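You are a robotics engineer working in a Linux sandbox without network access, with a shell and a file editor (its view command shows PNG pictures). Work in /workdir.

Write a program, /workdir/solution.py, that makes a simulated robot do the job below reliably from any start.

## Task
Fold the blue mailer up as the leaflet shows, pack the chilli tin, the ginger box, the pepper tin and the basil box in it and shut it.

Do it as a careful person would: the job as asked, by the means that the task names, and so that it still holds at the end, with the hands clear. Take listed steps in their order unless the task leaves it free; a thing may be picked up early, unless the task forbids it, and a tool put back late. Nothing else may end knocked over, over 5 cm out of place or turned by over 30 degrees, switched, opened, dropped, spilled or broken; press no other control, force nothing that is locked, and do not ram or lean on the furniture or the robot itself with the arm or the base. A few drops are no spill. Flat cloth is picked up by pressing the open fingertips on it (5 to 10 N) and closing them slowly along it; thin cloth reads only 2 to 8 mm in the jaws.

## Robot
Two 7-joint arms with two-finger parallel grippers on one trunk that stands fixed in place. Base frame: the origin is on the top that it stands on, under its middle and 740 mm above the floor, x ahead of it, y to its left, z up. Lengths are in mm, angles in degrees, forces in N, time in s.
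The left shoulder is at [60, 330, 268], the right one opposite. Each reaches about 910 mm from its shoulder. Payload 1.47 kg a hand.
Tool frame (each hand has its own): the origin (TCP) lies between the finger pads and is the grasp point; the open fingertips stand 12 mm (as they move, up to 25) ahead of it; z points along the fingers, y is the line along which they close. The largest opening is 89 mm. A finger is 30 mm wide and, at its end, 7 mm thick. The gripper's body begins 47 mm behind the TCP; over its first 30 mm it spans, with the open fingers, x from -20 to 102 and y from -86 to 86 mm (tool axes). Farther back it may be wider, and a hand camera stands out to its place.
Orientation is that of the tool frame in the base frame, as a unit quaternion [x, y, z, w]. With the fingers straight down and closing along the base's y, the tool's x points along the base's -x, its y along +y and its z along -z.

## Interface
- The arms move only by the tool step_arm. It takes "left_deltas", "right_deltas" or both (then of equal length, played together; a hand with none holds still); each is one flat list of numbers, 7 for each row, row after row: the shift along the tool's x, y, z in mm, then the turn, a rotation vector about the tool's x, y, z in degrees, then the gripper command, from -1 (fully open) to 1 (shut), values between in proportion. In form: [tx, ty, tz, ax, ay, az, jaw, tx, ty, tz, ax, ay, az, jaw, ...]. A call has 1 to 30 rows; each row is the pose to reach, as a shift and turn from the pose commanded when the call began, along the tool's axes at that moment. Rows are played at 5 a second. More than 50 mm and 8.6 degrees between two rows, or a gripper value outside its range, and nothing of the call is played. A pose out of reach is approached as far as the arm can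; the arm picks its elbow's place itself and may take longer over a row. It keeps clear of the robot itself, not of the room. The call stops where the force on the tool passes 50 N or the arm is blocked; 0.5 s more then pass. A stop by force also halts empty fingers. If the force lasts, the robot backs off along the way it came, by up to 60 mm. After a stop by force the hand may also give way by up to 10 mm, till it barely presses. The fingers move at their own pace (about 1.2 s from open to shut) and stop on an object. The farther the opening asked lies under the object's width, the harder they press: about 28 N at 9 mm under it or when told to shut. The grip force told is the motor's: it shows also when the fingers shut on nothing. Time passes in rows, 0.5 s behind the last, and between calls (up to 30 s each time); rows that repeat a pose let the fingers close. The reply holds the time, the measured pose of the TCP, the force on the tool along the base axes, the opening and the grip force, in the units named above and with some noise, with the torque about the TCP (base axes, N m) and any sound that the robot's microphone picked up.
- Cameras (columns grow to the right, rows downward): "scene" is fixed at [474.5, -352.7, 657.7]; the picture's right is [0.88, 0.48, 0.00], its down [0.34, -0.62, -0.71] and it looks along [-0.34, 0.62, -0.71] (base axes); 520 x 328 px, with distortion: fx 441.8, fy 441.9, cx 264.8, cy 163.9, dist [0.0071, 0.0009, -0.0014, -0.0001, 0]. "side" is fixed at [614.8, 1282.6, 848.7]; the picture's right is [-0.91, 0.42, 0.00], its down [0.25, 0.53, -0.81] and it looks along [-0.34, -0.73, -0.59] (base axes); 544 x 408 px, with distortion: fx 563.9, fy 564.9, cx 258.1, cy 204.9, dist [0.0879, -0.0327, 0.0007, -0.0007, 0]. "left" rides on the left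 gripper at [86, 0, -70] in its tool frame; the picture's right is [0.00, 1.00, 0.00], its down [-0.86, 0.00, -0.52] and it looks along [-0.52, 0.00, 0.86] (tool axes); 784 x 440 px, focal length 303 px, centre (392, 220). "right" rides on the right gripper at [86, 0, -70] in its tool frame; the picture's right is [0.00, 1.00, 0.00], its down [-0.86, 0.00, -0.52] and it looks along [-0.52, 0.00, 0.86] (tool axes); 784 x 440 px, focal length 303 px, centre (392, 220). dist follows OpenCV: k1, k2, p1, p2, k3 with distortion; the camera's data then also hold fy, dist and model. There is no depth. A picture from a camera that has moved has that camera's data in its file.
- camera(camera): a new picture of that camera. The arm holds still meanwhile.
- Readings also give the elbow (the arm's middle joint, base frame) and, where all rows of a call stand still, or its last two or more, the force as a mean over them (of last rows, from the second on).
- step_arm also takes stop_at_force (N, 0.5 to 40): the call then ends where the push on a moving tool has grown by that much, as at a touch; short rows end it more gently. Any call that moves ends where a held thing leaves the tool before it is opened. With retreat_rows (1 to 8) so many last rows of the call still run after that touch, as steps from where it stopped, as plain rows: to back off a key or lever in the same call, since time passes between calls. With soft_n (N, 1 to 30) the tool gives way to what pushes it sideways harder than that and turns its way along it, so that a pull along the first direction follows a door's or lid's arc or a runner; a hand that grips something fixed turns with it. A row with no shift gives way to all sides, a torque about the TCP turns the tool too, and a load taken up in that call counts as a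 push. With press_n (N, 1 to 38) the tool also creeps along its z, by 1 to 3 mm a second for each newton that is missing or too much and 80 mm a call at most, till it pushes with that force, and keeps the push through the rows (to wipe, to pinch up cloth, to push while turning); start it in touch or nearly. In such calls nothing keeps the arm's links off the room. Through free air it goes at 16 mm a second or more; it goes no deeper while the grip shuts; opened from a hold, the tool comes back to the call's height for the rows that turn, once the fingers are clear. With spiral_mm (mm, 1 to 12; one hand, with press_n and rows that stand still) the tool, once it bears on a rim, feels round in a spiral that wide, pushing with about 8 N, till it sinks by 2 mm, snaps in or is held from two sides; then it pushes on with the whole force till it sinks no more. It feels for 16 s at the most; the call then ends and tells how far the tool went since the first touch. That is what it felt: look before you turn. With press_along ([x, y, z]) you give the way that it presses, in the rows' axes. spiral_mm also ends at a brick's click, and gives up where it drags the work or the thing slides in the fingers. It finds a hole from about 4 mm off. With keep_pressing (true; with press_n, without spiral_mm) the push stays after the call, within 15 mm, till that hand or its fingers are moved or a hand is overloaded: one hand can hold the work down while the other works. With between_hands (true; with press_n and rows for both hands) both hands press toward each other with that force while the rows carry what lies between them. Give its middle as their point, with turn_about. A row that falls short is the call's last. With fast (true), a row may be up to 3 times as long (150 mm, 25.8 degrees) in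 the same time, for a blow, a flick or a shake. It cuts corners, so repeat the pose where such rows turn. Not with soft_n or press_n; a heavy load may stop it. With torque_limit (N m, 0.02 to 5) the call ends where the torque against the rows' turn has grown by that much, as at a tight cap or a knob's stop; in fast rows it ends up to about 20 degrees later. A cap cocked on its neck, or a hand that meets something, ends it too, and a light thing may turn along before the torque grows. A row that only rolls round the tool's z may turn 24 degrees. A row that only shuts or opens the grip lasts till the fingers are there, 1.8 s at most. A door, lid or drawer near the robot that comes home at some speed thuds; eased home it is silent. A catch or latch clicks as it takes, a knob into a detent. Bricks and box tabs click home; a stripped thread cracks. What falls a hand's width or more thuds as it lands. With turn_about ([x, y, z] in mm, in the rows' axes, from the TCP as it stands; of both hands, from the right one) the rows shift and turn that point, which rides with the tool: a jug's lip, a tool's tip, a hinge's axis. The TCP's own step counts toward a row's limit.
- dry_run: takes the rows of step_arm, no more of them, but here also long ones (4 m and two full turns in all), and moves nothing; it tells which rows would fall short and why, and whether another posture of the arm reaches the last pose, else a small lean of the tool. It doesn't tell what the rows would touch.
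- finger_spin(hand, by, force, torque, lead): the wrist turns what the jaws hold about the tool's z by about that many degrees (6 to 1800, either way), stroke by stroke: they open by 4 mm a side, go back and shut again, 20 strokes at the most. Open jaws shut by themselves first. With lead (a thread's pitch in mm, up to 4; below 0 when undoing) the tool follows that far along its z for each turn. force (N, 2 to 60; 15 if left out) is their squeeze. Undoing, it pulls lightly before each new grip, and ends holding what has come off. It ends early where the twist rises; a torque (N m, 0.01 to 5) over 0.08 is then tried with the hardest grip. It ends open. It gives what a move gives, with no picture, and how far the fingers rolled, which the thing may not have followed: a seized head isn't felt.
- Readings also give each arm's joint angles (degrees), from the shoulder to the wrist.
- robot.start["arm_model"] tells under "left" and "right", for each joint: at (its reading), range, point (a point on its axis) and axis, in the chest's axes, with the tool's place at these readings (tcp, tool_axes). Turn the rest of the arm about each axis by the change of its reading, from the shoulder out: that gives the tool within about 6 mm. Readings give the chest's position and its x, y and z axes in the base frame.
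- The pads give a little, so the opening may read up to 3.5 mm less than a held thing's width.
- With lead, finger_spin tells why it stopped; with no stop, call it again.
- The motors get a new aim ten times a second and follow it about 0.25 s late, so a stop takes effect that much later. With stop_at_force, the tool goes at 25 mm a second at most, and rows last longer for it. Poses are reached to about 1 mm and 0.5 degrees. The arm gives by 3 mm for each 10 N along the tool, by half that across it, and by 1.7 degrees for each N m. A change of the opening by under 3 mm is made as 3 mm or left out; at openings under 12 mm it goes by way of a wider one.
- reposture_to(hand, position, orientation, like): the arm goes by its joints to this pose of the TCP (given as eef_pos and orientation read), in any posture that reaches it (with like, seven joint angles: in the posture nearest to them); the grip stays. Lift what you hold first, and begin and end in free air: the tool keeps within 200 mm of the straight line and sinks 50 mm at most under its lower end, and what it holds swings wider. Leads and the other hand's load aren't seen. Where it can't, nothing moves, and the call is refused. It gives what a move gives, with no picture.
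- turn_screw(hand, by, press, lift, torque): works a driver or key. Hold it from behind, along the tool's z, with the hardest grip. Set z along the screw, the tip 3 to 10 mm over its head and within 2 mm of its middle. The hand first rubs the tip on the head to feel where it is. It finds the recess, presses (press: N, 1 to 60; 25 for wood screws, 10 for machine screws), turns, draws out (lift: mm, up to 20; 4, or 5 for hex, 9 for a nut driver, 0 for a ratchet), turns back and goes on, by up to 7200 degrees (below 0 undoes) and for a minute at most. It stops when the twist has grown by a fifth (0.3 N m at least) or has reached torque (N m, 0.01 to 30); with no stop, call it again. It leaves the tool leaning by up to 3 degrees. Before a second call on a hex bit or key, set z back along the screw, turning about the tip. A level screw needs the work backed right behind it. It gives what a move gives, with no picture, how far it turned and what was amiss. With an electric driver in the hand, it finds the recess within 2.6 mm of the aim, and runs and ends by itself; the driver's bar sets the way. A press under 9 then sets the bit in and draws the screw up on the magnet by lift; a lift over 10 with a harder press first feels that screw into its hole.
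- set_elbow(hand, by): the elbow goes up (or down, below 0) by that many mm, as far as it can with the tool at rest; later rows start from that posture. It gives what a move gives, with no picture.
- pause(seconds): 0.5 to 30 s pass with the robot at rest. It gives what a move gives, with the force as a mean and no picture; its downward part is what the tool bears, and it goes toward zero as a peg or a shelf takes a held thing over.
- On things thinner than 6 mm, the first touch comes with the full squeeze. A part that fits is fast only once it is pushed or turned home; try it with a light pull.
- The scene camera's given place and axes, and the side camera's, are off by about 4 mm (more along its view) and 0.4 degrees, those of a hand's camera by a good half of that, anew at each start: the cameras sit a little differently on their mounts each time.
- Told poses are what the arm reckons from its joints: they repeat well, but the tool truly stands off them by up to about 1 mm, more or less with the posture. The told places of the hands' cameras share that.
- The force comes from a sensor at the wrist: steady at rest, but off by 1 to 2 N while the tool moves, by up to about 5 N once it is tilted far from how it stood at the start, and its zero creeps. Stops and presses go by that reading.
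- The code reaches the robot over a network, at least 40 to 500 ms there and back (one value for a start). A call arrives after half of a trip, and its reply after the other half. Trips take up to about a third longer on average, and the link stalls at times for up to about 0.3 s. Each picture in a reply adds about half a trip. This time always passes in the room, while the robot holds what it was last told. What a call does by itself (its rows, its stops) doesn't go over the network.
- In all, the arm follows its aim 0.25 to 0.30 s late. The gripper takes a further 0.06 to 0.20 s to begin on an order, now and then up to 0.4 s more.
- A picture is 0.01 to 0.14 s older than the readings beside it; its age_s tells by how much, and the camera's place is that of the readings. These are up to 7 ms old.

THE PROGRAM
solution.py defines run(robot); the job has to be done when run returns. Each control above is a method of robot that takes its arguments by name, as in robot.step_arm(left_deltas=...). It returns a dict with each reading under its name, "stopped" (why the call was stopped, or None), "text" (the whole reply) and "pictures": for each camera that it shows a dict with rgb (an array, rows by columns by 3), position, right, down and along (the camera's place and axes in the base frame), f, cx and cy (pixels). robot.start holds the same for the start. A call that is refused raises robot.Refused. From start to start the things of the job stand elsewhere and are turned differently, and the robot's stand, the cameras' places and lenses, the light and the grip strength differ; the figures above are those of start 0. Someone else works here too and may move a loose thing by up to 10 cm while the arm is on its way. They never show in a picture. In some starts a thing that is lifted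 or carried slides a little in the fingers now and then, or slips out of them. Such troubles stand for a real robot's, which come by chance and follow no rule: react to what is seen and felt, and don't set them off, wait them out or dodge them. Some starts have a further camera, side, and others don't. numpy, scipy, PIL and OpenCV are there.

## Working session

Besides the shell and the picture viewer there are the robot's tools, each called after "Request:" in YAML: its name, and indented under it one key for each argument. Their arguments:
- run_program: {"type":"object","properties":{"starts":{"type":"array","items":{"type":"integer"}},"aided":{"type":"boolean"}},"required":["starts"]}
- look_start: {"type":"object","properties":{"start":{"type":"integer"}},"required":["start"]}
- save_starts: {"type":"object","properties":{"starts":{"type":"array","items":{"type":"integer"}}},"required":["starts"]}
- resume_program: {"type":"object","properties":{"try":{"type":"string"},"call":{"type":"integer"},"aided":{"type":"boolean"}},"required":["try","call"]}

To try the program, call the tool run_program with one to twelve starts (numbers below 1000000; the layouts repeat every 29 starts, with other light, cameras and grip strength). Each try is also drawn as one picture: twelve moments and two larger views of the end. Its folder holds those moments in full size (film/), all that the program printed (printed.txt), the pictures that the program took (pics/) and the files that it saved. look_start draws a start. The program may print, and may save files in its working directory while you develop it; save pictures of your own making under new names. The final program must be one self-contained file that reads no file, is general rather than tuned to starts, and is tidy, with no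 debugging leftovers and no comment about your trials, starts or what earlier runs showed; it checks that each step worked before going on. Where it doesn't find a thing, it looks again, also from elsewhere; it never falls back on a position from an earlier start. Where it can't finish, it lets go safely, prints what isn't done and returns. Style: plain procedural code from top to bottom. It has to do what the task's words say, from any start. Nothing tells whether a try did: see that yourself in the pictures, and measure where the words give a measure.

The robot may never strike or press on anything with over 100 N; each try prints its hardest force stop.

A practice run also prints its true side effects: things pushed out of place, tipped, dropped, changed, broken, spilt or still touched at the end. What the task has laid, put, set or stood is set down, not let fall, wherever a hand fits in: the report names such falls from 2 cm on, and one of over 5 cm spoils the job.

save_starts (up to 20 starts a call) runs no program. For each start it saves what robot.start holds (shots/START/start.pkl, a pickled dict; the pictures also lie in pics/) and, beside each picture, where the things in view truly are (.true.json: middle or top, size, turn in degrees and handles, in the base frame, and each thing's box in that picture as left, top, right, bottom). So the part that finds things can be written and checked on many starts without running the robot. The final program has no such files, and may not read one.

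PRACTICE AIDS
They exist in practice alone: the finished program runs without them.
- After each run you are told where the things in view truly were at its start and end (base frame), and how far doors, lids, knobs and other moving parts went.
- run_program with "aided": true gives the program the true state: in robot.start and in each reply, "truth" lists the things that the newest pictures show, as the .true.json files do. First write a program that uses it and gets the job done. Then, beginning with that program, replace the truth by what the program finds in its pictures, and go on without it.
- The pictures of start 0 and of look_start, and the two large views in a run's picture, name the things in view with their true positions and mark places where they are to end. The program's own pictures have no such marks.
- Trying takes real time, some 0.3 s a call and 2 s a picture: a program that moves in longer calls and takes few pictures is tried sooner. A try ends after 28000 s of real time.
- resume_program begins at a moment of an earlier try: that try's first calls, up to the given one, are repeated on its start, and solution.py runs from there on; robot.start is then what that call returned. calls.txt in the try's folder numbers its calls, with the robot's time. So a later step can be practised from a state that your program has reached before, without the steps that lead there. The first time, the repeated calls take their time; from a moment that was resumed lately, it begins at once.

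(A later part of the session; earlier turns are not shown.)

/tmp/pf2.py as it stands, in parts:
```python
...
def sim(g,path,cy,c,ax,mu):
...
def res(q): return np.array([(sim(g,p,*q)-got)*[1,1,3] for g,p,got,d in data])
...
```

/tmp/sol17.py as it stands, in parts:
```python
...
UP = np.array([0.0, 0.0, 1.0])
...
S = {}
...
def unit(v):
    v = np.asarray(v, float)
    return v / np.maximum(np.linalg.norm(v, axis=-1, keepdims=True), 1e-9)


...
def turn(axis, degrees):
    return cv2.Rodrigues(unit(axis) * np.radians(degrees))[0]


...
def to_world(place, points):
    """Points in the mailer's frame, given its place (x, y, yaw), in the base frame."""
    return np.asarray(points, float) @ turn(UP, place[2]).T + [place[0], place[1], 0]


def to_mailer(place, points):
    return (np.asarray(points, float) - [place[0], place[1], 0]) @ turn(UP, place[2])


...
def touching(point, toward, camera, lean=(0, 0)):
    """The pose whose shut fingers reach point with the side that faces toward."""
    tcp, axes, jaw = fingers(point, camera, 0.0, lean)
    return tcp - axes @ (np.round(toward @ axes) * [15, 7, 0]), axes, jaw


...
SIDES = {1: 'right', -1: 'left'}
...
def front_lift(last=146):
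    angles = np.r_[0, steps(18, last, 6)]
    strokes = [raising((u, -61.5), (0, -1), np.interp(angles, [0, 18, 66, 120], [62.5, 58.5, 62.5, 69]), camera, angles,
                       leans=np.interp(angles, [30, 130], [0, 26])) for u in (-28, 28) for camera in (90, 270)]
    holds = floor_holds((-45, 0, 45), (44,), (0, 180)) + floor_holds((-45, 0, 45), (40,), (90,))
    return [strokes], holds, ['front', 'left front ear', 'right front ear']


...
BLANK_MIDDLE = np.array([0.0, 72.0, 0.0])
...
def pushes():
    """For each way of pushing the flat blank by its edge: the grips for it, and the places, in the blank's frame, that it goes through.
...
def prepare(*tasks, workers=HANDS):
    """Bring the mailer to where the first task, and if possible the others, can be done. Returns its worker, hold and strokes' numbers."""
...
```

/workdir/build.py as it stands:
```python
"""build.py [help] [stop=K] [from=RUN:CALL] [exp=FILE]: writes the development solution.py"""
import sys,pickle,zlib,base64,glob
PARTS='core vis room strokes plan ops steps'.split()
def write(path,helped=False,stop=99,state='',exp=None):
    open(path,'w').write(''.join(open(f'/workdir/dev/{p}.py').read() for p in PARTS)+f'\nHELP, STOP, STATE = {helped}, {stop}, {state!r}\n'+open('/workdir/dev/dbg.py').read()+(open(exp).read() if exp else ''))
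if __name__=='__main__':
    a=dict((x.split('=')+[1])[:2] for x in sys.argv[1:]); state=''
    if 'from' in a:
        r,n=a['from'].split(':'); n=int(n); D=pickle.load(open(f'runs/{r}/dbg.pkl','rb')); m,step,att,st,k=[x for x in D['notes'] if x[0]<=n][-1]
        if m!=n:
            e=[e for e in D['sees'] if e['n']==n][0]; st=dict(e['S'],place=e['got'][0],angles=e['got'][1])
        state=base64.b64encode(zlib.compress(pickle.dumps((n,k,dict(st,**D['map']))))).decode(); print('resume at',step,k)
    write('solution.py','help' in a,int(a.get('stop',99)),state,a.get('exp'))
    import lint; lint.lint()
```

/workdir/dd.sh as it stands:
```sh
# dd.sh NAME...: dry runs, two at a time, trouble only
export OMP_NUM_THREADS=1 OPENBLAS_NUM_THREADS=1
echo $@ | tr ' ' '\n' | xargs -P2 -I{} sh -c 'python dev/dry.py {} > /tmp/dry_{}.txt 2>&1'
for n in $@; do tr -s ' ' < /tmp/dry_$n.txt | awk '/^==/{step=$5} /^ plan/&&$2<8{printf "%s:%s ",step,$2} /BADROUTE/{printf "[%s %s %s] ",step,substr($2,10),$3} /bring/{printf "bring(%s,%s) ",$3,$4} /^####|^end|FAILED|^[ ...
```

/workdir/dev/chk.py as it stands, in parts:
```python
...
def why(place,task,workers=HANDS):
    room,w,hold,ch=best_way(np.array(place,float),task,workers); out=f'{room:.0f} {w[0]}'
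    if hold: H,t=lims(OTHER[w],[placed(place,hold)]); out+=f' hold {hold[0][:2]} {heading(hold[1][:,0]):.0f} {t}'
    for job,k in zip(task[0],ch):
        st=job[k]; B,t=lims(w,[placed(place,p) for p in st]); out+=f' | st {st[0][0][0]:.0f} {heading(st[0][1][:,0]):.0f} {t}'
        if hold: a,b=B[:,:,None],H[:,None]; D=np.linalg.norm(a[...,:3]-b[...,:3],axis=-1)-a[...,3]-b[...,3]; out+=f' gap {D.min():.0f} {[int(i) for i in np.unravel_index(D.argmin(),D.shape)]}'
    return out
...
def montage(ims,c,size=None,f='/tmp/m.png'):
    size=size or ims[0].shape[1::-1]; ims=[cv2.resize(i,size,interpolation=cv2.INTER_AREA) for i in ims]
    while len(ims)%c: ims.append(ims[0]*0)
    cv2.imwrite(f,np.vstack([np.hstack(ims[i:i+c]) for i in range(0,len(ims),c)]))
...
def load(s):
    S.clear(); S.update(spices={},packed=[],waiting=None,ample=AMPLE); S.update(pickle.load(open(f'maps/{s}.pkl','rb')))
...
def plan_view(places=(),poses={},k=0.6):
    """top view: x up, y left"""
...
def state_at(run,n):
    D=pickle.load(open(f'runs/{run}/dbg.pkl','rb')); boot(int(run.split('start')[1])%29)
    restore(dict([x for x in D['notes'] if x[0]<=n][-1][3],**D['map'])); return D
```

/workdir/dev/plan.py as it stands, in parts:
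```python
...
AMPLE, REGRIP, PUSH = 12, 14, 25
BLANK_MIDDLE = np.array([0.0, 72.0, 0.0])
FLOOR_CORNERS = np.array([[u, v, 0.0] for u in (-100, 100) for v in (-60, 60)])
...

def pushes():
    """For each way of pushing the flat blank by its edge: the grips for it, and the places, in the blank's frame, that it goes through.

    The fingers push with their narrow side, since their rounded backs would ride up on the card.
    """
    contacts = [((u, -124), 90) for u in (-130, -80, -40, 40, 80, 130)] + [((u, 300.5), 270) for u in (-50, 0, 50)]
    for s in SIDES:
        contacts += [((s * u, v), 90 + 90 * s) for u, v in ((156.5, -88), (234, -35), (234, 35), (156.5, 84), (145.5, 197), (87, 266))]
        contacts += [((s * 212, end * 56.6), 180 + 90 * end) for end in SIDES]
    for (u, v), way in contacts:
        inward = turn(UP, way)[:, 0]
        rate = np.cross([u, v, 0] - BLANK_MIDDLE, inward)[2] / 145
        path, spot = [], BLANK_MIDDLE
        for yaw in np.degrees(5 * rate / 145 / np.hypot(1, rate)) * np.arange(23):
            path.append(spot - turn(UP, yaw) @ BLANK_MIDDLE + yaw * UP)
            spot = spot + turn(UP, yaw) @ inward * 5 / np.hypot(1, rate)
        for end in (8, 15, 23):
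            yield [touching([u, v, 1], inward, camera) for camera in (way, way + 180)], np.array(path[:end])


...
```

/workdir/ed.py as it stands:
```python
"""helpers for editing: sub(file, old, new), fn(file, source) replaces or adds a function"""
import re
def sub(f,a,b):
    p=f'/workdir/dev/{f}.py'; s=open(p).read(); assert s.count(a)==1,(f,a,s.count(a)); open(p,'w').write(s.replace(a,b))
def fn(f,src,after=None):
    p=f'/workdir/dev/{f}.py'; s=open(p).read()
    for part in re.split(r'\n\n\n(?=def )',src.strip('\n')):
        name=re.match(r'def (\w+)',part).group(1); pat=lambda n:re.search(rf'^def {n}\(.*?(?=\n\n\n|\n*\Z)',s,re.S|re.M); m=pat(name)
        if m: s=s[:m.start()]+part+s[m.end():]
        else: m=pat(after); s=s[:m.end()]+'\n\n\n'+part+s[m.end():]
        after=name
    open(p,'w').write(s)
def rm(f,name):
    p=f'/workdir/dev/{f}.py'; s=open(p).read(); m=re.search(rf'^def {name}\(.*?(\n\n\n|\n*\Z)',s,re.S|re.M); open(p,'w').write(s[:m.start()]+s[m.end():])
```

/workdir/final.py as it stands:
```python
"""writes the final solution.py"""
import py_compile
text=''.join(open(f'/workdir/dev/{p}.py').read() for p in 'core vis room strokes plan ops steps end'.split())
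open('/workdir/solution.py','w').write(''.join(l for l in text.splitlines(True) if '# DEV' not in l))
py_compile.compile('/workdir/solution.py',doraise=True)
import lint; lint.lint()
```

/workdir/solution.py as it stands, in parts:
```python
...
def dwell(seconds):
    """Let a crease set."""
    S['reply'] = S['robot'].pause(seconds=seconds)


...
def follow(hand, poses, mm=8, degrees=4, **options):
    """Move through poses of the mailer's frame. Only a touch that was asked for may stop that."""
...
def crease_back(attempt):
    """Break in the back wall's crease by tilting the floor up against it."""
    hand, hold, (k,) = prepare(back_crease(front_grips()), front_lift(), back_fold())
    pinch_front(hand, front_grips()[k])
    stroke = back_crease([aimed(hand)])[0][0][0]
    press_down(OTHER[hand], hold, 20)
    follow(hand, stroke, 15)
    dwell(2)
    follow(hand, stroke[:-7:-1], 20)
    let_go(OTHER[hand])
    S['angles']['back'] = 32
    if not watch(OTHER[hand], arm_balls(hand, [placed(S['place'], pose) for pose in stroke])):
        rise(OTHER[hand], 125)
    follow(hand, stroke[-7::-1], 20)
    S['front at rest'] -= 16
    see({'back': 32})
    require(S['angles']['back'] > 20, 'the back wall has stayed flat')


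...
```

```bash
cd /workdir && cat dev/m11.py | cut -c1-220; grep -h DRAG runs/*/log.txt runs/*/printed.txt 2>/dev/null | tr -s ' ' | cut -c1-200 | head -20
```

```text
def main():
    see('start',('scene','side')); 
    for h in HANDS: rise(h,335)
    c=to_world(S['place'],[0,75,0]); h='left' if c[1]<0 else 'right'; park(OTHER[h])
    if S['place'][0]>280: V=[(n,j,mm,d,a) for n,j,mm in ((3,80,8),(8,80,8),(25,80,8),(25,80,25),(25,80,3),(25,0,8)) for d,a in (((60,0),0),((-60,0),0),((0,0),-24))]
    else: V=[(25,80,8,70*unit(np.array([300,0,0])-c)[:2],0)]*3+[(25,80,8,(0,0),24)]
    for n,jaw,mm,d,a in V:
        d=np.r_[d,0.]; p0=S['place'].copy(); c=to_world(p0,[0,75,3])-d/4
        cam=heading(c-S['shoulder'][h])
        g=fingers(c,cam,jaw); travel(h,shifted(g,15*UP)); set_jaw(h,jaw); resync(h); move(h,[shifted(g,3*UP)],8)
        move(h,[S['aim'][h]]*5,press_n=n); z=S['aim'][h]; f0=force(h)
        st=move(h,[(z[0]+d,turn(UP,a)@z[1],jaw)],mm,mm/3,press_n=n); f=force(h)
        move_free(h,shifted(measured(h),15*UP,jaw),12); 
        m=look('',(h,))
        if m: S['place']=np.array([*m['centre'][:2],m['yaw']])
        print('DRAG',n,jaw,mm,d,a,'->',to_world(S['place'],[0,75,0])-to_world(p0,[0,75,0]),S['place'][2]-p0[2],f0,f,st)
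DRAG 25 80 8 [ 40.1 -57.4 0. ] 0 -> [0. 0. 0.] 0.0 [-0.2 0. 0.4] [ 0. -0.3 0.5] None
DRAG 25 80 8 [ 40.1 -57.4 0. ] 0 -> [ 40.9 -12.3 0. ] 3.0 [ 0.1 -0.6 0.1] [-4.7 4.6 19.8] None
DRAG 25 80 8 [ 40.1 -57.4 0. ] 0 -> [ 32.3 -36.1 0. ] 1.0 [-1.8 -9.4 24. ] [-0.8 3.1 8.3] None
DRAG 25 80 8 [0. 0. 0.] 24 -> [1. 2. 0.] 0.0 [ 0.2 -0.4 3.1] [ 0.2 2.5 16.4] None
DRAG 25 80 8 [45.7 53.1 0. ] 0 -> [25.8 25.1 0. ] -2.0 [-1.6 11. 26.2] [-2.5 -3.1 8. ] None
DRAG 25 80 8 [45.7 53.1 0. ] 0 -> [20.7 23. 0. ] -2.0 [-2.9 9.7 25.6] [-6.3 -5.6 21.7] None
DRAG 25 80 8 [45.7 53.1 0. ] 0 -> [12.8 11. 0. ] -1.0 [-2.7 9.1 24.9] [-1. -0.5 1.9] stopped in row 9 (left hand): the force on the tool passed its limit at 50 N (the readings are from after the stop)
DRAG 25 80 8 [0. 0. 0.] 24 -> [ 1. -4. 0.] 0.0 [-4.7 11.1 27.4] [ 1.8 -2.6 16.7] None
DRAG 3 80 8 [60. 0. 0.] 0 -> [15. 4. 0.] 0.0 [-0.9 -2. 5.4] [-1.1 -0.8 3. ] None
DRAG 3 80 8 [-60. 0. 0.] 0 -> [-18. -1. 0.] 0.0 [-0.6 -1.4 4.2] [1.6 0.4 3.4] None
DRAG 3 80 8 [0. 0. 0.] -24 -> [0. 0. 0.] 0.0 [-0.9 -2.2 5.4] [0.1 0.2 3. ] None
DRAG 8 80 8 [60. 0. 0.] 0 -> [31. 6. 0.] 0.0 [-1. -2.7 6.7] [-3.8 -1.7 8.5] None
DRAG 8 80 8 [-60. 0. 0.] 0 -> [-8.6 1.2 0. ] -1.0 [-2.1 -3.6 9.2] [ 0.3 -0.8 1.8] stopped in row 4 (right hand): the held thing left the tool; the commanded pose is now the measured one
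DRAG 8 80 8 [0. 0. 0.] -24 -> [-1. -1. 0.] 0.0 [-1.6 -3.2 9.2] [ 0.9 -0.1 9.7] None
DRAG 25 80 8 [60. 0. 0.] 0 -> [3. 4. 0.] 0.0 [-4. -9.4 25.9] [0.2 0. 3.1] stopped in row 3 (right hand): the force on the tool passed its limit at 50 N (the readings are from after the stop); the comm
DRAG 25 80 8 [-60. 0. 0.] 0 -> [-22. 2. 0.] 0.0 [-5.2 -9.7 26. ] [-2.1 -1.3 6.1] stopped in row 8 (right hand): the force on the tool passed its limit at 50 N (the readings are from after the stop); t
DRAG 25 80 8 [0. 0. 0.] -24 -> [-0.6 1.2 0. ] -1.0 [-4. -9.3 25.7] [ 1. 3.1 15.6] None
DRAG 25 80 25 [60. 0. 0.] 0 -> [45.5 6.2 0. ] -1.0 [-4. -7.9 24.6] [-3.5 -0.3 11.5] None
DRAG 25 80 25 [-60. 0. 0.] 0 -> [-30. 2.4 0. ] -2.0 [-5.5 -8.9 25.5] [ 7.7 1.4 21.7] None
DRAG 25 80 25 [0. 0. 0.] -24 -> [0. 1. 0.] 0.0 [-4.5 -7.7 25.1] [ 4.2 -0.4 16.6] None
```

```bash
cd /workdir && export OMP_NUM_THREADS=1 OPENBLAS_NUM_THREADS=1 && sed -i '/^for q0 in/,$d' /tmp/pf2.py && cp /tmp/pf2.py /tmp/pf3.py && cat >> /tmp/pf3.py <<'E'
data=[x for x in data if abs(abs((x[0][0]+15*x[0][1][:,0])[0])-130)>1 and x[3][5:8]>='069']
r=least_squares(lambda q:res([q[0],q[1],1,0]).ravel(),[56,162],loss='cauchy',f_scale=2,diff_step=1e-2); print(r.x)
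by={}
for (g,p,got,d),ee in zip(data,res([*r.x,1,0])): by.setdefault((*np.round((g[0]+15*g[1][:,0])[:2]).tolist(),len(p)),[]).append(ee)
for k in sorted(by): print(k,len(by[k]),np.median(by[k],0),np.std(by[k],0))
E
python /tmp/pf3.py | tr -s ' '
```

```text
[ 56.5 160.2]
(-234.0, -35.0, 15) 1 [-0.6 -5.8 -0.8] [0. 0. 0.]
(-234.0, -35.0, 23) 2 [ 4.6 -3.7 -0.5] [3. 3.4 1.7]
(-234.0, 35.0, 8) 3 [-3.7 -0.5 -2.5] [2.9 0.9 0.6]
(-212.0, 57.0, 8) 2 [-4.2 -1.4 -0.6] [0.2 0. 0.1]
(-212.0, 57.0, 23) 1 [-9.3 -5. -0.3] [0. 0. 0.]
(-156.0, -88.0, 15) 3 [ 3.7 -4.8 -2.6] [1.2 1.1 0.7]
(-156.0, -88.0, 23) 1 [ 6.7 -7.2 -4.3] [0. 0. 0.]
(-156.0, 84.0, 8) 5 [-0.9 1.9 0.9] [0.6 0.3 0.6]
(-146.0, 197.0, 23) 1 [5.7 4.6 1.8] [0. 0. 0.]
(-50.0, 300.0, 8) 2 [-0.7 -0. -0.2] [0.3 0.3 0.2]
(0.0, 300.0, 8) 3 [0.3 0.6 0.1] [0.7 0.2 0.2]
(0.0, 300.0, 15) 3 [0.5 0.1 0.4] [0.4 0.2 0.3]
(0.0, 300.0, 23) 1 [2.7 0.8 0.7] [0. 0. 0.]
(40.0, -124.0, 8) 2 [ 1.3 0.3 -1.2] [0.9 1.2 0.8]
(50.0, 300.0, 8) 2 [ 1.6 -0. 0.6] [0.1 0.1 0.1]
(80.0, -124.0, 8) 1 [-0.4 0.7 -1.3] [0. 0. 0.]
(80.0, -124.0, 15) 1 [ 4.3 2.4 -3.5] [0. 0. 0.]
(80.0, -124.0, 23) 2 [ 3.6 4.1 -5. ] [0.1 1.1 0. ]
(87.0, 266.0, 8) 2 [0.2 1.6 0.6] [0.1 0. 0.1]
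(87.0, 266.0, 15) 3 [0.4 2.2 0.7] [0.2 0.2 0.4]
(87.0, 266.0, 23) 3 [-0.2 3.5 1.4] [0.7 0.4 0.2]
(146.0, 197.0, 8) 5 [-0.6 1.1 -0.1] [0.5 0.2 0.3]
(146.0, 197.0, 23) 1 [-1.5 3.3 0.3] [0. 0. 0.]
(156.0, -88.0, 8) 1 [-0.7 -2.3 0.5] [0. 0. 0.]
(156.0, -88.0, 23) 2 [-4.1 -6.3 -0.6] [0.7 0.6 0.7]
(156.0, 84.0, 8) 4 [0.2 1.4 0.3] [3.3 1.2 1.4]
(212.0, -57.0, 8) 6 [ 0.8 -0.5 0.9] [1. 4.3 4.4]
(212.0, -57.0, 15) 8 [ 1.2 -0. 1.8] [3.7 9.9 9.9]
(212.0, -57.0, 23) 13 [ 2.9 -0.6 3.4] [ 5.1 12.5 14. ]
(212.0, 57.0, 8) 4 [ 1.7 -0.8 -0.4] [0.9 1.9 1.4]
(212.0, 57.0, 15) 6 [ 6.6 -3.7 0.1] [3.3 1.3 4.3]
(212.0, 57.0, 23) 3 [ 8.4 -5.9 0.4] [0.4 0.4 0.5]
(234.0, -35.0, 8) 1 [ 2.8 -0.2 -0.1] [0. 0. 0.]
(234.0, -35.0, 15) 1 [ 0.9 -4. 0.4] [0. 0. 0.]
(234.0, -35.0, 23) 1 [-2.5 -5.6 -1.5] [0. 0. 0.]
(234.0, 35.0, 15) 1 [ 4.1 -2.4 5.1] [0. 0. 0.]
(234.0, 35.0, 23) 1 [ 3.4 -4.3 6.9] [0. 0. 0.]
```

```bash
cd /workdir && export OMP_NUM_THREADS=1 OPENBLAS_NUM_THREADS=1 && python - <<'E'
from ed import *
sub('plan',"BLANK_MIDDLE = np.array([0.0, 72.0, 0.0])","BLANK_MIDDLE, BLANK_SPREAD = np.array([0.0, 57.0, 0.0]), 160")
fn('plan','''def pushes():
    """For each way of pushing the flat blank by its edge: the grips for it, and the places, in the blank's frame, that it goes through.

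    The fingers push with their narrow side, since their rounded backs would ride up on the card.
    """
    contacts = [((u, -123.5), 90) for u in (-116, -80, -40, 40, 80, 116)] + [((u, 300.5), 270) for u in (-50, 0, 50)]
    for s in SIDES:
        contacts += [((s * u, v), 90 + 90 * s) for u, v in ((156.5, -88), (234, -35), (234, 35), (156.5, 84), (145.5, 197), (87, 266))]
        contacts += [((s * 212, end * 56.6), 180 + 90 * end) for end in SIDES] + [((s * 127, 224.6), 270 - 19.5 * s)]
    for (u, v), way in contacts:
        inward = turn(UP, way)[:, 0]
        rate = np.cross([u, v, 0] - BLANK_MIDDLE, inward)[2] / BLANK_SPREAD
        path, spot = [], BLANK_MIDDLE
        for yaw in np.degrees(5 * rate / BLANK_SPREAD / np.hypot(1, rate)) * np.arange(23):
            path.append(spot - turn(UP, yaw) @ BLANK_MIDDLE + yaw * UP)
            spot = spot + turn(UP, yaw) @ inward * 5 / np.hypot(1, rate)
        for end in (8, 15, 23):
            yield [touching([u, v, 1], inward, camera) for camera in (way, way + 180)], np.array(path[:end])
''')
E
cp /tmp/pf2.py /tmp/pl.py; cat >> /tmp/pl.py <<'E'
import io,contextlib
for run in sys.argv[1:]:
  for seed in range(2):
    D=pickle.load(open(f'runs/{run}/dbg.pkl','rb')); state_at(run,[n for n in D['notes'] if n[1]!='survey'][0][0]); rng=np.random.default_rng(seed); n=[0,0]
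    def push(hand,grip,places):
        loc=np.array([np.r_[to_mailer(S['place'],p*[1,1,0])[:2],p[2]-S['place'][2]] for p in places])
        d=unit(to_world(loc[1],BLANK_MIDDLE)-to_world(loc[0],BLANK_MIDDLE)); g=grip if grip[1][:,0]@d>0 else (grip[0],-grip[1])
        r=sim(g,loc,56.5+rng.normal(0,4),160+rng.normal(0,5),1,0)+rng.normal(0,1,3)*[3,3,.7]*len(places)/23
        S['place']=to_world(S['place'],r*[1,1,0])+UP*(S['place'][2]+r[2]); n[0]+=1
    t=time.time(); o=io.StringIO()
    with contextlib.redirect_stdout(o):
        try: prepare(front_lift()); ok='ok'
        except Failed: ok='FAILED'
    print(run,ok,'pushes',n[0],'plans',o.getvalue().count('pushes 0'),S['place'],o.getvalue().splitlines()[-1].split()[:2],round(time.time()-t),flush=True)
E
(timeout 500 python /tmp/pl.py 077_start214 071_start28 077_start223 > /tmp/a.txt 2>&1 &) ; timeout 500 python /tmp/pl.py 071_start11 069_start11 077_start28; sleep 5; cat /tmp/a.txt
```

```text
071_start11 ok pushes 9 plans 1 [139.  -86.2  72.2] ['plan', '22'] 10
071_start11 ok pushes 9 plans 1 [138.8 -91.7  71.9] ['plan', '20'] 9
069_start11 ok pushes 9 plans 1 [139.  -86.4  72.2] ['plan', '22'] 9
069_start11 ok pushes 9 plans 1 [138.8 -91.8  72. ] ['plan', '19'] 9
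077_start28 ok pushes 5 plans 2 [ 216.1 -108.8 -135.9] ['plan', '7'] 10
077_start28 ok pushes 5 plans 2 [ 217.6 -109.5 -136.6] ['plan', '9'] 9
077_start214 ok pushes 16 plans 3 [ 122.1 -101.2   68.9] ['plan', '14'] 14
077_start214 ok pushes 10 plans 2 [ 101.9 -106.4   68. ] ['plan', '3'] 13
071_start28 ok pushes 5 plans 2 [ 216.1 -108.8 -135.9] ['plan', '7'] 9
071_start28 ok pushes 5 plans 2 [ 217.6 -109.5 -136.6] ['plan', '9'] 9
```

```bash
cd /workdir && cat /tmp/a.txt | tail -2; ls runs | grep -E "start(15|24|27|20|28|11)$" | tail -14 | tr '\n' ' '; time timeout 575 sh dd.sh 077_start214 077_start28 071_start15 077_start223 069_start27 067_start24
```

```text
077_start223 ok pushes 2 plans 2 [133.8 -79.9  39.2] ['plan', '-3'] 17
077_start223 ok pushes 2 plans 2 [133.4 -82.1  40.8] ['plan', '-3'] 18
067_start28 068_start20 069_start11 069_start15 069_start20 069_start27 069_start28 070_start11 070_start15 070_start28 071_start11 071_start15 071_start28 077_start28 ######## 11; [raise_front 11_61 -16] crease_back:3 fold_ears:5 [tip_flap 11_462 -15] end 496 95 984; 
######## 28; end 424 76 809; 
######## 15; [raise_strip 15_142 -13] bring(-2,-13) end 436 75 839; 
######## 20; raise_front:-3 end 419 75 800; 
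######## 27; [crease_back 27_37 -13] end 336 57 660; 
######## 24; bring(4,8) end 379 62 729; 
real	5m13.438s
user	10m2.767s
sys	0m1.910s
```

```bash
cd /workdir && export OMP_NUM_THREADS=1 OPENBLAS_NUM_THREADS=1 && tr -s ' ' < runs/077_start223/log.txt | awk '/crease_back/{exit} {print}' | grep -v route | cut -c1-90 | awk '/pushes/{printf "%s:%s:%s ",$2,$3,$4; next} /^##/{printf "(%s %s %s %s) ",$5,$6,$7,$8; next} {print}'; echo; tr -s ' ' < /tmp/dry_077_start223.txt | awk '/crease_back/{exit} {print}' | cut -c1-90 | head -20; python - <<'E'
exec(open('dev/chk.py').read())
D=state_at('077_start223',40)
for p in ([133.8,-79.9,39.2],[139,-86,72]): print(why(np.array(p,float),front_lift()))
montage([plan_view([S['place'],np.array([133.8,-79.9,39.2])])],1)
E
```

```text
== 0 t=0 cpu=0 survey 
([ 153.4 -122.6 12.1])  {'chi': [483, 86], 'gin': [445, 157], 'pep': [407, 227], 'bas': [369, 297]}
== 34 t=41 cpu=51 raise_front 
0:1:804 1:17:671 2:112:143 3:261:334 4:245:651 5:186:647 ([ 153.4 -122.3 12.) ([ 136.9 -128.5 20.4]) ([ 136.5 -129.3 20.4]) ([129.7 -80.7 41.4] [) 0:1:269 1:3:793 2:30:307 3:84:714 4:106:924 5:64:925 6:48:854 7:60:751 8:93:663 9:96:719 10:69:777  plan -4 right (array([45., 44., 28.]), 0) [3]
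([129.5 -80.5 41.3] [) ([129.5 -79.5 41.2] [0.5) ([130. -79.6 40.9] [) 
######## 20
== 0 t=0 cpu=1 survey 
== 3 t=5 cpu=1 raise_front 
 pushes 0 1 804 [ 153.4 -122.6 12.1] 1
 pushes 1 18 692 [ 117.8 -129.7 10.4] 1
 pushes 2 138 306 [132.3 -80.9 40.3] 2
 pushes 3 298 500 [134.9 -74.2 33.4] 3
 pushes 4 236 798 [ -56.2 -208.1 -66.3] 4
 pushes 5 138 675 [ -32.1 -180.7 -58. ] 5
 pushes 6 114 610 [ -1.5 -169.1 -81.2] 6
 pushes 7 93 701 [-122.1 -317.6 -73.8] 7
 pushes 8 89 687 [ -45.9 -197.2 -105.4] 8
 pushes 9 68 752 [-113.1 -325.9 -75.6] 8
 pushes 10 52 784 [-109.4 -322.7 -76.3] 9
 pushes 11 67 998 [ -63.7 -297. -84.6] 9
 pushes 0 1 256 [132.3 -80.9 40.3] 9
 pushes 1 4 716 [ 136.6 -103.7 30.3] 10
 pushes 2 37 295 [132.7 -80.6 40.3] 10
 pushes 3 155 648 [114.4 -91.4 48.6] 11
 pushes 4 163 869 [121.2 -85.6 19. ] 12
-3 r hold [45. 44.] 0 stand=16 | st 28 -90 j4=11 stand=1 gap 21 [23, 8, 6]
23 r hold [-45.  44.] 180  | st 28 -90  gap 24 [1, 15, 13]
```

```bash
cd /workdir && export OMP_NUM_THREADS=1 OPENBLAS_NUM_THREADS=1 && python - <<'E'
from ed import *
sub('steps',"""    follow(hand, stroke, 15)
    dwell(2)
    follow(hand, stroke[:-7:-1], 20)""","""    follow(hand, stroke, 15)
    dwell(5)
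    follow(hand, stroke[:-7:-1], 20)""")
print([n%29 for n in (219,214,40404,500001,731245,90417,266310,999983,301,318,305,317)])
E
python final.py && cp solution.py final_a.py && python build.py
```

```text
[16, 11, 7, 12, 10, 24, 3, 5, 11, 28, 15, 27]
lint ok; unused: []
lint ok; unused: ['peek']
```

Request:
run_program:
  starts: [219,214,40404,500001,731245,90417,266310,999983,301,318,305,317]
  aided: true

```text
start 219: the program ran to its end; ended at 1226 s after 872 calls; force stops 1, the hardest at 51 N; side effects: none; picture: runs/078_start219/film.png
truly, at the start (base frame, mm): blue mailer middle [286.0, 195.0, 2.0], turned 115.0 degrees; chilli tin middle [30.0, 615.0, 15.0], turned -89.0 degrees; blue mailer inside top [282.0, 194.0, 3.0], turned 115.0 degrees; ginger box middle [110.0, 616.0, 15.0], turned -89.0 degrees; pepper tin middle [190.0, 618.0, 15.0], turned -89.0 degrees; basil box middle [270.0, 620.0, 15.0], turned -89.0 degrees; blue mailer left front ear middle [423.0, 120.0, 2.0], turned to -0.0 degrees (shut 90.0, open 0.0); blue mailer left inner wall middle [373.0, 11.0, 2.0], turned to 0.0 degrees (shut 90.0, open 0.0); blue mailer left wall top middle [359.0, 42.0, 2.0], turned to 0.0 degrees (shut 90.0, open 0.0); blue mailer left outer wall middle [344.0, 73.0, 2.0], turned to 0.0 degrees (shut 90.0, open 0.0); blue mailer left back ear middle [258.0, 41.0, 2.0], turned to 0.0 degrees (shut 90.0, open 0.0); blue mailer front wall middle [370.0, 235.0, 2.0], turned to 0.0 degrees (shut 90.0, open 0.0); green napkin middle [203.0, 836.0, 18.0], its own corners [[233.0, 820.0, 1.0], [243.0, 941.0, 10.0], [107.0, 831.0, 51.0], [133.0, 759.0, 1.0]], 30% lying open; white parts tray middle [150.0, 617.0, 6.0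], turned -89.0 degrees; blue checked towel middle [-76.0, 843.0, 16.0], its own corners [[58.0, 832.0, 1.0], [13.0, 906.0, 5.0], [-216.0, 831.0, 3.0], [-114.0, 706.0, 1.0]], 30% lying open; blue mailer back wall middle [202.0, 155.0, 2.0], turned to -0.0 degrees (shut 90.0, open 0.0)
truly, at the end (base frame, mm): blue mailer right wall top middle [329.0, -74.0, 64.0], turned to 91.3 degrees (shut 90.0, open 0.0); blue mailer left wall top middle [317.0, 126.0, 65.0], turned to 77.4 degrees (shut 90.0, open 0.0); blue mailer lid middle [325.0, 26.0, 79.0], turned to 75.5 degrees (shut 90.0, open 0.0); blue mailer left lid wing middle [313.0, 118.0, 56.0], turned to 88.7 degrees (shut 90.0, open 0.0); blue mailer right lid wing middle [324.0, -67.0, 56.0], turned to 88.7 degrees (shut 90.0, open 0.0); blue mailer left inner wall middle [317.0, 122.0, 35.0], turned to 101.8 degrees (shut 90.0, open 0.0); blue mailer right outer wall middle [329.0, -78.0, 33.0], turned to 89.6 degrees (shut 90.0, open 0.0); blue mailer left outer wall middle [316.0, 129.0, 33.0], turned to 89.7 degrees (shut 90.0, open 0.0); blue mailer back wall middle [384.0, 30.0, 33.0], turned to 90.6 degrees (shut 90.0, open 0.0); blue mailer tuck flap middle [266.0, 22.0, 65.0], turned to 100.4 degrees (shut 90.0, open 0.0); blue mailer front wall middle [261.0, 22.0, 33.0], turned to 89.6 degrees (shut 90.0, open 0.0)
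truly, parts that move: blue mailer left front ear turns from 90 (shut) to 0 (open) degrees: -0 at the start, -16.6 to 149.9 on the way, 89.6 at the end; blue mailer left inner wall turns from 90 (shut) to 0 (open) degrees: 0 at the start, 0 to 124.5 on the way, 101.8 at the end; blue mailer left wall top turns from 90 (shut) to 0 (open) degrees: 0 at the start, 0 to 80.5 on the way, 77.4 at the end; blue mailer left outer wall turns from 90 (shut) to 0 (open) degrees: 0 at the start, 0 to 90.5 on the way, 89.7 at the end; blue mailer left back ear turns from 90 (shut) to 0 (open) degrees: 0 at the start, -1 to 143 on the way, 89.6 at the end; blue mailer front wall turns from 90 (shut) to 0 (open) degrees: 0 at the start, 0 to 142.5 on the way, 89.6 at the end; blue mailer back wall turns from 90 (shut) to 0 (open) degrees: -0 at the start, -0 to 92.2 on the way, 90.6 at the end; blue mailer left lid wing turns from 90 (shut) to 0 (open) degrees: 0 at the start, -3.1 to 145.9 on the way, 88.7 at the end

start 214: the program ran to its end; ended at 929 s after 529 calls; force stops 0; side effects: none; picture: runs/078_start214/film.png
truly, at the start (base frame, mm): blue mailer middle [111.0, -209.0, 2.0], turned -46.0 degrees; chilli tin middle [291.0, -513.0, 15.0], turned -57.0 degrees; blue mailer inside top [114.0, -206.0, 3.0], turned -46.0 degrees; ginger box middle [358.0, -469.0, 15.0], turned -57.0 degrees; pepper tin middle [425.0, -425.0, 15.0], turned -57.0 degrees; basil box middle [492.0, -382.0, 15.0], turned -57.0 degrees; mailer leaflet middle [442.0, 63.0, 133.0], turned -52.0 degrees; blue mailer tuck flap middle [307.0, -20.0, 2.0], turned to -0.0 degrees (shut 90.0, open 0.0); blue mailer right lid wing middle [324.0, -163.0, 2.0], turned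 to 0.0 degrees (shut 90.0, open 0.0); blue mailer lid middle [244.0, -81.0, 2.0], turned to -0.0 degrees (shut 90.0, open 0.0); blue mailer left lid wing middle [164.0, 3.0, 2.0], turned to 0.0 degrees (shut 90.0, open 0.0); blue mailer right back ear middle [265.0, -237.0, 2.0], turned to 0.0 degrees (shut 90.0, open 0.0); blue mailer back wall middle [178.0, -144.0, 2.0], turned to -0.0 degrees (shut 90.0, open 0.0); white parts tray middle [391.0, -447.0, 6.0], turned -57.0 degrees
truly, at the end (base frame, mm): blue mailer middle [178.0, -133.0, 3.0], turned -39.0 degrees; chilli tin middle [291.0, -513.0, 15.0], turned -57.0 degrees; blue mailer inside top [181.0, -130.0, 4.0], turned -39.0 degrees; ginger box middle [358.0, -469.0, 15.0], turned -57.0 degrees; pepper tin middle [425.0, -426.0, 15.0], turned -57.0 degrees; basil box middle [492.0, -382.0, 15.0], turned -57.0 degrees; blue mailer front wall middle [137.0, -185.0, 35.0], turned to 80.7 degrees (shut 90.0, open 0.0); blue mailer left front ear middle [35.0, -135.0, 30.0], turned to -65.8 degrees (shut 90.0, open 0.0); blue mailer left outer wall middle [73.0, -49.0, 3.0], turned to 0.0 degrees (shut 90.0, open 0.0); blue mailer back wall middle [234.0, -64.0, 18.0], turned to 31.8 degrees (shut 90.0, open 0.0); white parts tray middle [391.0, -447.0, 6.0], turned -57.0 degrees; blue mailer left back ear middle [133.0, 14.0, 17.0], turned to 0.0 degrees (shut 90.0, open 0.0); blue mailer left wall top middle [46.0, -27.0, 3.0], turned to -0.0 degrees (shut 90.0, open 0.0); blue mailer right front ear middle [235.0, -267.0, 33.0], turned to -6.0 degrees (shut 90.0, open 0.0); blue mailer lid middle [283.0, -2.0, 64.0], turned to -0.9 degrees (shut 90.0, open 0.0); blue mailer left inner wall middle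 [19.0, -6.0, 3.0], turned to -0.0 degrees (shut 90.0, open 0.0)
truly, parts that move: blue mailer tuck flap turns from 90 (shut) to 0 (open) degrees: -0 at the start, -0.1 to -0 on the way, -0 at the end; blue mailer right lid wing turns from 90 (shut) to 0 (open) degrees: 0 at the start, 0 to 0.5 on the way, 0.4 at the end; blue mailer lid turns from 90 (shut) to 0 (open) degrees: -0 at the start, -0.9 to 0.6 on the way, -0.9 at the end; blue mailer left lid wing turns from 90 (shut) to 0 (open) degrees: 0 at the start, 0 to 0 on the way, 0 at the end; blue mailer right back ear turns from 90 (shut) to 0 (open) degrees: 0 at the start, 0 to 0.4 on the way, 0.3 at the end; blue mailer back wall turns from 90 (shut) to 0 (open) degrees: -0 at the start, -0 to 74.4 on the way, 31.8 at the end; blue mailer right outer wall turns from 90 (shut) to 0 (open) degrees: 0 at the start, 0 to 0.6 on the way, 0.3 at the end; blue mailer right wall top turns from 90 (shut) to 0 (open) degrees: 0 at the start, 0 to 0.1 on the way, 0.1 at the end

start 40404: the program ran to its end; ended at 730 s after 446 calls; force stops 0; side effects: parcel front is still touched; picture: runs/078_start40404/film.png
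truly, at the start (base frame, mm): blue mailer middle [311.0, 229.0, 2.0], turned 95.0 degrees; chilli tin middle [60.0, 570.0, 15.0], turned -91.0 degrees; blue mailer inside top [307.0, 229.0, 3.0], turned 95.0 degrees; ginger box middle [140.0, 569.0, 15.0], turned -91.0 degrees; pepper tin middle [220.0, 568.0, 15.0], turned -91.0 degrees; basil box middle [300.0, 568.0, 15.0], turned -91.0 degrees; blue mailer left front ear middle [414.0, 110.0, 2.0], turned to -0.0 degrees (shut 90.0, open 0.0); blue mailer left inner wall middle [329.0, 26.0, 2.0], turned to 0.0 degrees (shut 90.0, open 0.0); blue mailer left wall top middle [326.0, 60.0, 2.0], turned to 0.0 degrees (shut 90.0, open 0.0); blue mailer left outer wall middle [323.0, 95.0, 2.0], turned to 0.0 degrees (shut 90.0, open 0.0); blue mailer front wall middle [404.0, 237.0, 2.0], turned to 0.0 degrees (shut 90.0, open 0.0); blue mailer left back ear middle [231.0, 94.0, 2.0], turned to 0.0 degrees (shut 90.0, open 0.0); blue checked towel middle [-26.0, 893.0, 16.0], its own corners [[108.0, 882.0, 1.0], [63.0, 956.0, 5.0], [-166.0, 881.0, 3.0], [-64.0, 756.0, 1.0]], 30% lying open; white parts tray middle [180.0, 569.0, 6.0], turned -91.0 degrees; green napkin middle [253.0, 886.0, 18.0], its own corners [[283.0, 870.0, 1.0], [293.0, 991.0, 10.0], [157.0, 881.0, 51.0], [183.0, 809.0, 1.0]], 30% lying open; blue mailer back wall middle [219.0, 221.0, 2.0], turned to -0.0 degrees (shut 90.0, open 0.0)
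truly, at the end (base frame, mm): blue mailer middle [335.0, 97.0, 2.0], turned 115.0 degrees; chilli tin middle [60.0, 570.0, 15.0], turned -91.0 degrees; blue mailer inside top [332.0, 96.0, 3.0], turned 115.0 degrees; ginger box middle [140.0, 569.0, 15.0], turned -91.0 degrees; pepper tin middle [220.0, 569.0, 15.0], turned -91.0 degrees; basil box middle [300.0, 568.0, 15.0], turned -91.0 degrees; blue mailer right front ear middle [324.0, 204.0, 32.0], turned to 86.2 degrees (shut 90.0, open 0.0); blue mailer front wall middle [391.0, 123.0, 33.0], turned to 89.8 degrees (shut 90.0, open 0.0); blue mailer right outer wall middle [283.0, 212.0, 23.0], turned to 43.3 degrees (shut 90.0, open 0.0); blue mailer right wall top middle [273.0, 235.0, 48.0], turned to 14.6 degrees (shut 90.0, open 0.0); blue mailer right inner wall middle [271.0, 239.0, 81.0], turned to 26.5 degrees (shut 90.0, open 0.0); blue mailer right back ear middle [249.0, 172.0, 40.0], turned to 81.9 degrees (shut 90.0, open 0.0); blue mailer left front ear middle [407.0, 22.0, 32.0], turned to 93.3 degrees (shut 90.0, open 0.0); blue mailer left outer wall middle [391.0, -26.0, 2.0], turned to 0.0 degrees (shut 90.0, open 0.0); blue mailer left wall top middle [406.0, -57.0, 2.0], turned to -0.1 degrees (shut 90.0, open 0.0); blue mailer back wall middle [269.0, 67.0, 31.0], turned to 68.2 degrees (shut 90.0, open 0.0)
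truly, parts that move: blue mailer left front ear turns from 90 (shut) to 0 (open) degrees: -0 at the start, -11.3 to 157.5 on the way, 93.3 at the end; blue mailer left inner wall turns from 90 (shut) to 0 (open) degrees: 0 at the start, 0 to 0.3 on the way, 0.1 at the end; blue mailer left wall top turns from 90 (shut) to 0 (open) degrees: 0 at the start, -0.3 to 0 on the way, -0.1 at the end; blue mailer left outer wall turns from 90 (shut) to 0 (open) degrees: 0 at the start, 0 to 0.4 on the way, 0 at the end; blue mailer front wall turns from 90 (shut) to 0 (open) degrees: 0 at the start, 0 to 140.3 on the way, 89.8 at the end; blue mailer left back ear turns from 90 (shut) to 0 (open) degrees: 0 at the start, -3.5 to 142.2 on the way, 80.9 at the end; blue mailer back wall turns from 90 (shut) to 0 (open) degrees: -0 at the start, -0 to 76.2 on the way, 68.2 at the end; blue mailer right outer wall turns from 90 (shut) to 0 (open) degrees: 0 at the start, -0.8 to 90.4 on the way, 43.3 at the end

start 500001: the program ran to its end; ended at 897 s after 652 calls; force stops 0; side effects: none; picture: runs/078_start500001/film.png
truly, at the start (base frame, mm): blue mailer middle [278.0, 186.0, 2.0], turned 77.0 degrees; chilli tin middle [64.0, 636.0, 15.0], turned -102.0 degrees; blue mailer inside top [274.0, 187.0, 3.0], turned 77.0 degrees; ginger box middle [142.0, 620.0, 15.0], turned -102.0 degrees; pepper tin middle [221.0, 604.0, 15.0], turned -102.0 degrees; basil box middle [299.0, 587.0, 15.0], turned -102.0 degrees; blue mailer left front ear middle [337.0, 41.0, 2.0], turned to -0.0 degrees (shut 90.0, open 0.0); blue mailer front wall middle [368.0, 165.0, 2.0], turned to 0.0 degrees (shut 90.0, open 0.0); blue mailer left outer wall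 middle [246.0, 55.0, 2.0], turned to 0.0 degrees (shut 90.0, open 0.0); blue mailer left wall top middle [238.0, 21.0, 2.0], turned to 0.0 degrees (shut 90.0, open 0.0); green napkin middle [203.0, 836.0, 18.0], its own corners [[233.0, 820.0, 1.0], [243.0, 941.0, 10.0], [107.0, 831.0, 51.0], [133.0, 759.0, 1.0]], 30% lying open; blue mailer left inner wall middle [230.0, -12.0, 2.0], turned to 0.0 degrees (shut 90.0, open 0.0); blue checked towel middle [-76.0, 843.0, 16.0], its own corners [[58.0, 832.0, 1.0], [13.0, 906.0, 5.0], [-216.0, 831.0, 3.0], [-114.0, 706.0, 1.0]], 30% lying open; white parts tray middle [181.0, 612.0, 6.0], turned -102.0 degrees; blue mailer left back ear middle [159.0, 83.0, 2.0], turned to 0.0 degrees (shut 90.0, open 0.0); blue mailer right front ear middle [397.0, 289.0, 2.0], turned to -0.0 degrees (shut 90.0, open 0.0)
truly, at the end (base frame, mm): blue mailer left wall top middle [324.0, 118.0, 65.0], turned to 80.3 degrees (shut 90.0, open 0.0); blue mailer right wall top middle [317.0, -82.0, 64.0], turned to 94.1 degrees (shut 90.0, open 0.0); blue mailer left lid wing middle [325.0, 111.0, 39.0], turned to 89.1 degrees (shut 90.0, open 0.0); blue mailer lid middle [321.0, 18.0, 62.0], turned to 91.3 degrees (shut 90.0, open 0.0); blue mailer left inner wall middle [324.0, 115.0, 35.0], turned to 98.9 degrees (shut 90.0, open 0.0); blue mailer right lid wing middle [318.0, -74.0, 39.0], turned to 88.0 degrees (shut 90.0, open 0.0); blue mailer left outer wall middle [325.0, 122.0, 33.0], turned to 89.6 degrees (shut 90.0, open 0.0); blue mailer right outer wall middle [317.0, -85.0, 33.0], turned to 89.6 degrees (shut 90.0, open 0.0); blue mailer right inner wall middle [317.0, -79.0, 33.0], turned to 86.2 degrees (shut 90.0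, open 0.0); blue mailer back wall middle [382.0, 16.0, 33.0], turned to 90.9 degrees (shut 90.0, open 0.0); blue mailer tuck flap middle [262.0, 20.0, 32.0], turned to 88.3 degrees (shut 90.0, open 0.0); blue mailer front wall middle [259.0, 21.0, 33.0], turned to 89.4 degrees (shut 90.0, open 0.0)
truly, parts that move: blue mailer left front ear turns from 90 (shut) to 0 (open) degrees: -0 at the start, -13.2 to 149.6 on the way, 89.5 at the end; blue mailer front wall turns from 90 (shut) to 0 (open) degrees: 0 at the start, 0 to 141.2 on the way, 89.4 at the end; blue mailer left outer wall turns from 90 (shut) to 0 (open) degrees: 0 at the start, -0.5 to 90.4 on the way, 89.6 at the end; blue mailer left wall top turns from 90 (shut) to 0 (open) degrees: 0 at the start, 0 to 80.3 on the way, 80.3 at the end; blue mailer left inner wall turns from 90 (shut) to 0 (open) degrees: 0 at the start, 0 to 109 on the way, 98.9 at the end; blue mailer left back ear turns from 90 (shut) to 0 (open) degrees: 0 at the start, -1 to 142.7 on the way, 89.6 at the end; blue mailer right front ear turns from 90 (shut) to 0 (open) degrees: -0 at the start, -13.2 to 153.7 on the way, 89.5 at the end; blue mailer right outer wall turns from 90 (shut) to 0 (open) degrees: 0 at the start, 0 to 90.4 on the way, 89.6 at the end

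start 731245: the program ran to its end; ended at 1228 s after 838 calls; force stops 0; side effects: none; picture: runs/078_start731245/film.png
truly, at the start (base frame, mm): blue mailer middle [260.0, 200.0, 2.0], turned 110.0 degrees; chilli tin middle [296.0, 573.0, 15.0], turned 102.0 degrees; blue mailer inside top [256.0, 199.0, 3.0], turned 110.0 degrees; ginger box middle [218.0, 557.0, 15.0], turned 102.0 degrees; pepper tin middle [140.0, 540.0, 15.0], turned 102.0 degrees; basil box middle [62.0, 523.0, 15.0], turned 102.0 degrees; blue mailer left front ear middle [389.0, 112.0, 2.0], turned to -0.0 degrees (shut 90.0, open 0.0); blue mailer left wall top middle [318.0, 41.0, 2.0], turned to 0.0 degrees (shut 90.0, open 0.0); blue mailer left outer wall middle [306.0, 73.0, 2.0], turned to 0.0 degrees (shut 90.0, open 0.0); blue mailer left inner wall middle [330.0, 8.0, 2.0], turned to 0.0 degrees (shut 90.0, open 0.0); blue mailer left back ear middle [217.0, 49.0, 2.0], turned to 0.0 degrees (shut 90.0, open 0.0); blue mailer front wall middle [347.0, 232.0, 2.0], turned to 0.0 degrees (shut 90.0, open 0.0); green napkin middle [153.0, 886.0, 18.0], its own corners [[183.0, 870.0, 1.0], [193.0, 991.0, 10.0], [57.0, 881.0, 51.0], [83.0, 809.0, 1.0]], 30% lying open; blue mailer back wall middle [172.0, 168.0, 2.0], turned to -0.0 degrees (shut 90.0, open 0.0); blue mailer left lid wing middle [125.0, 28.0, 2.0], turned to 0.0 degrees (shut 90.0, open 0.0); white parts tray middle [179.0, 548.0, 6.0], turned 102.0 degrees
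truly, at the end (base frame, mm): blue mailer left wall top middle [357.0, 90.0, 65.0], turned to 81.1 degrees (shut 90.0, open 0.0); blue mailer left lid wing middle [349.0, 89.0, 39.0], turned to 89.1 degrees (shut 90.0, open 0.0); blue mailer left outer wall middle [360.0, 90.0, 33.0], turned to 89.6 degrees (shut 90.0, open 0.0); blue mailer left inner wall middle [353.0, 90.0, 35.0], turned to 98.2 degrees (shut 90.0, open 0.0); blue mailer lid middle [257.0, 87.0, 62.0], turned to 91.5 degrees (shut 90.0, open 0.0); blue mailer front wall middle [255.0, 150.0, 33.0], turned to 89.4 degrees (shut 90.0, open 0.0); blue mailer tuck flap middle [255.0, 147.0, 32.0], turned to 88.1 degrees (shut 90.0, open 0.0); blue mailer back wall middle [258.0, 27.0, 33.0], turned to 90.7 degrees (shut 90.0, open 0.0); blue mailer right wall top middle [156.0, 86.0, 65.0], turned to 80.5 degrees (shut 90.0, open 0.0); blue mailer right inner wall middle [160.0, 86.0, 35.0], turned to 98.8 degrees (shut 90.0, open 0.0); blue mailer right outer wall middle [153.0, 86.0, 33.0], turned to 89.6 degrees (shut 90.0, open 0.0)
truly, parts that move: blue mailer left front ear turns from 90 (shut) to 0 (open) degrees: -0 at the start, -13.7 to 149.8 on the way, 89.6 at the end; blue mailer left wall top turns from 90 (shut) to 0 (open) degrees: 0 at the start, -0.3 to 81.8 on the way, 81.1 at the end; blue mailer left outer wall turns from 90 (shut) to 0 (open) degrees: 0 at the start, 0 to 90.4 on the way, 89.6 at the end; blue mailer left inner wall turns from 90 (shut) to 0 (open) degrees: 0 at the start, 0 to 111.4 on the way, 98.2 at the end; blue mailer left back ear turns from 90 (shut) to 0 (open) degrees: 0 at the start, -3.6 to 142 on the way, 89.6 at the end; blue mailer front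 wall turns from 90 (shut) to 0 (open) degrees: 0 at the start, -0.1 to 141.5 on the way, 89.4 at the end; blue mailer back wall turns from 90 (shut) to 0 (open) degrees: -0 at the start, -0 to 136.9 on the way, 90.7 at the end; blue mailer left lid wing turns from 90 (shut) to 0 (open) degrees: 0 at the start, -3.3 to 146.1 on the way, 89.1 at the end

start 90417: the program ran to its end; ended at 524 s after 292 calls; force stops 0; side effects: parcel front is still touched; picture: runs/078_start90417/film.png
truly, at the start (base frame, mm): blue mailer middle [230.0, -156.0, 2.0], turned 80.0 degrees; chilli tin middle [353.0, 206.0, 15.0], turned 91.0 degrees; blue mailer inside top [226.0, -155.0, 3.0], turned 80.0 degrees; ginger box middle [273.0, 205.0, 15.0], turned 91.0 degrees; pepper tin middle [193.0, 204.0, 15.0], turned 91.0 degrees; basil box middle [113.0, 202.0, 15.0], turned 91.0 degrees; blue mailer right front ear middle [344.0, -47.0, 2.0], turned to -0.0 degrees (shut 90.0, open 0.0); blue mailer front wall middle [321.0, -173.0, 2.0], turned to 0.0 degrees (shut 90.0, open 0.0); blue mailer right outer wall middle [255.0, -23.0, 2.0], turned to 0.0 degrees (shut 90.0, open 0.0); blue mailer right wall top middle [261.0, 11.0, 2.0], turned to 0.0 degrees (shut 90.0, open 0.0); blue mailer left front ear middle [297.0, -298.0, 2.0], turned to -0.0 degrees (shut 90.0, open 0.0); blue mailer right inner wall middle [267.0, 45.0, 2.0], turned to 0.0 degrees (shut 90.0, open 0.0); white parts tray middle [233.0, 204.0, 6.0], turned 91.0 degrees; blue mailer left outer wall middle [206.0, -289.0, 2.0], turned to 0.0 degrees (shut 90.0, open 0.0); blue mailer right back ear middle [163.0, -14.0, 2.0], turned to 0.0 degrees (shut 90.0, open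 0.0); blue mailer back wall middle [139.0, -139.0, 2.0], turned to -0.0 degrees (shut 90.0, open 0.0)
truly, at the end (base frame, mm): blue mailer middle [289.0, -115.0, 15.0], turned 179.0 degrees; chilli tin middle [353.0, 206.0, 15.0], turned 91.0 degrees; blue mailer inside top [289.0, -119.0, 15.0], turned 179.0 degrees; ginger box middle [273.0, 205.0, 15.0], turned 91.0 degrees; pepper tin middle [193.0, 204.0, 15.0], turned 91.0 degrees; basil box middle [113.0, 202.0, 15.0], turned 91.0 degrees; blue mailer right front ear middle [163.0, -52.0, 58.0], turned to -0.6 degrees (shut 90.0, open 0.0); blue mailer front wall middle [290.0, -55.0, 59.0], turned to 77.7 degrees (shut 90.0, open 0.0); blue mailer right outer wall middle [154.0, -113.0, 15.0], turned to 0.1 degrees (shut 90.0, open 0.0); blue mailer right wall top middle [120.0, -112.0, 15.0], turned to -0.0 degrees (shut 90.0, open 0.0); blue mailer right inner wall middle [85.0, -112.0, 15.0], turned to -0.0 degrees (shut 90.0, open 0.0); blue mailer right back ear middle [160.0, -203.0, 8.0], turned to 0.1 degrees (shut 90.0, open 0.0); blue mailer back wall middle [288.0, -206.0, 8.0], turned to 24.1 degrees (shut 90.0, open 0.0); blue mailer left front ear middle [418.0, -57.0, 58.0], turned to -0.6 degrees (shut 90.0, open 0.0); blue mailer left outer wall middle [424.0, -118.0, 15.0], turned to 0.3 degrees (shut 90.0, open 0.0); blue mailer left inner wall middle [493.0, -119.0, 15.0], turned to -0.0 degrees (shut 90.0, open 0.0)
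truly, parts that move: blue mailer right front ear turns from 90 (shut) to 0 (open) degrees: -0 at the start, -11.9 to -0 on the way, -0.6 at the end; blue mailer front wall turns from 90 (shut) to 0 (open) degrees: 0 at the start, 0 to 140.6 on the way, 77.7 at the end; blue mailer right outer wall turns from 90 (shut) to 0 (open) degrees: 0 at the start, 0 to 0.2 on the way, 0.1 at the end; blue mailer right wall top turns from 90 (shut) to 0 (open) degrees: 0 at the start, 0 to 0 on the way, -0 at the end; blue mailer left front ear turns from 90 (shut) to 0 (open) degrees: -0 at the start, -11.9 to -0 on the way, -0.6 at the end; blue mailer right inner wall turns from 90 (shut) to 0 (open) degrees: 0 at the start, 0 to 0 on the way, -0 at the end; blue mailer left outer wall turns from 90 (shut) to 0 (open) degrees: 0 at the start, 0 to 0.5 on the way, 0.3 at the end; blue mailer right back ear turns from 90 (shut) to 0 (open) degrees: 0 at the start, 0 to 0.1 on the way, 0.1 at the end

start 266310: the program ran to its end; ended at 1156 s after 766 calls; force stops 0; side effects: none; picture: runs/078_start266310/film.png
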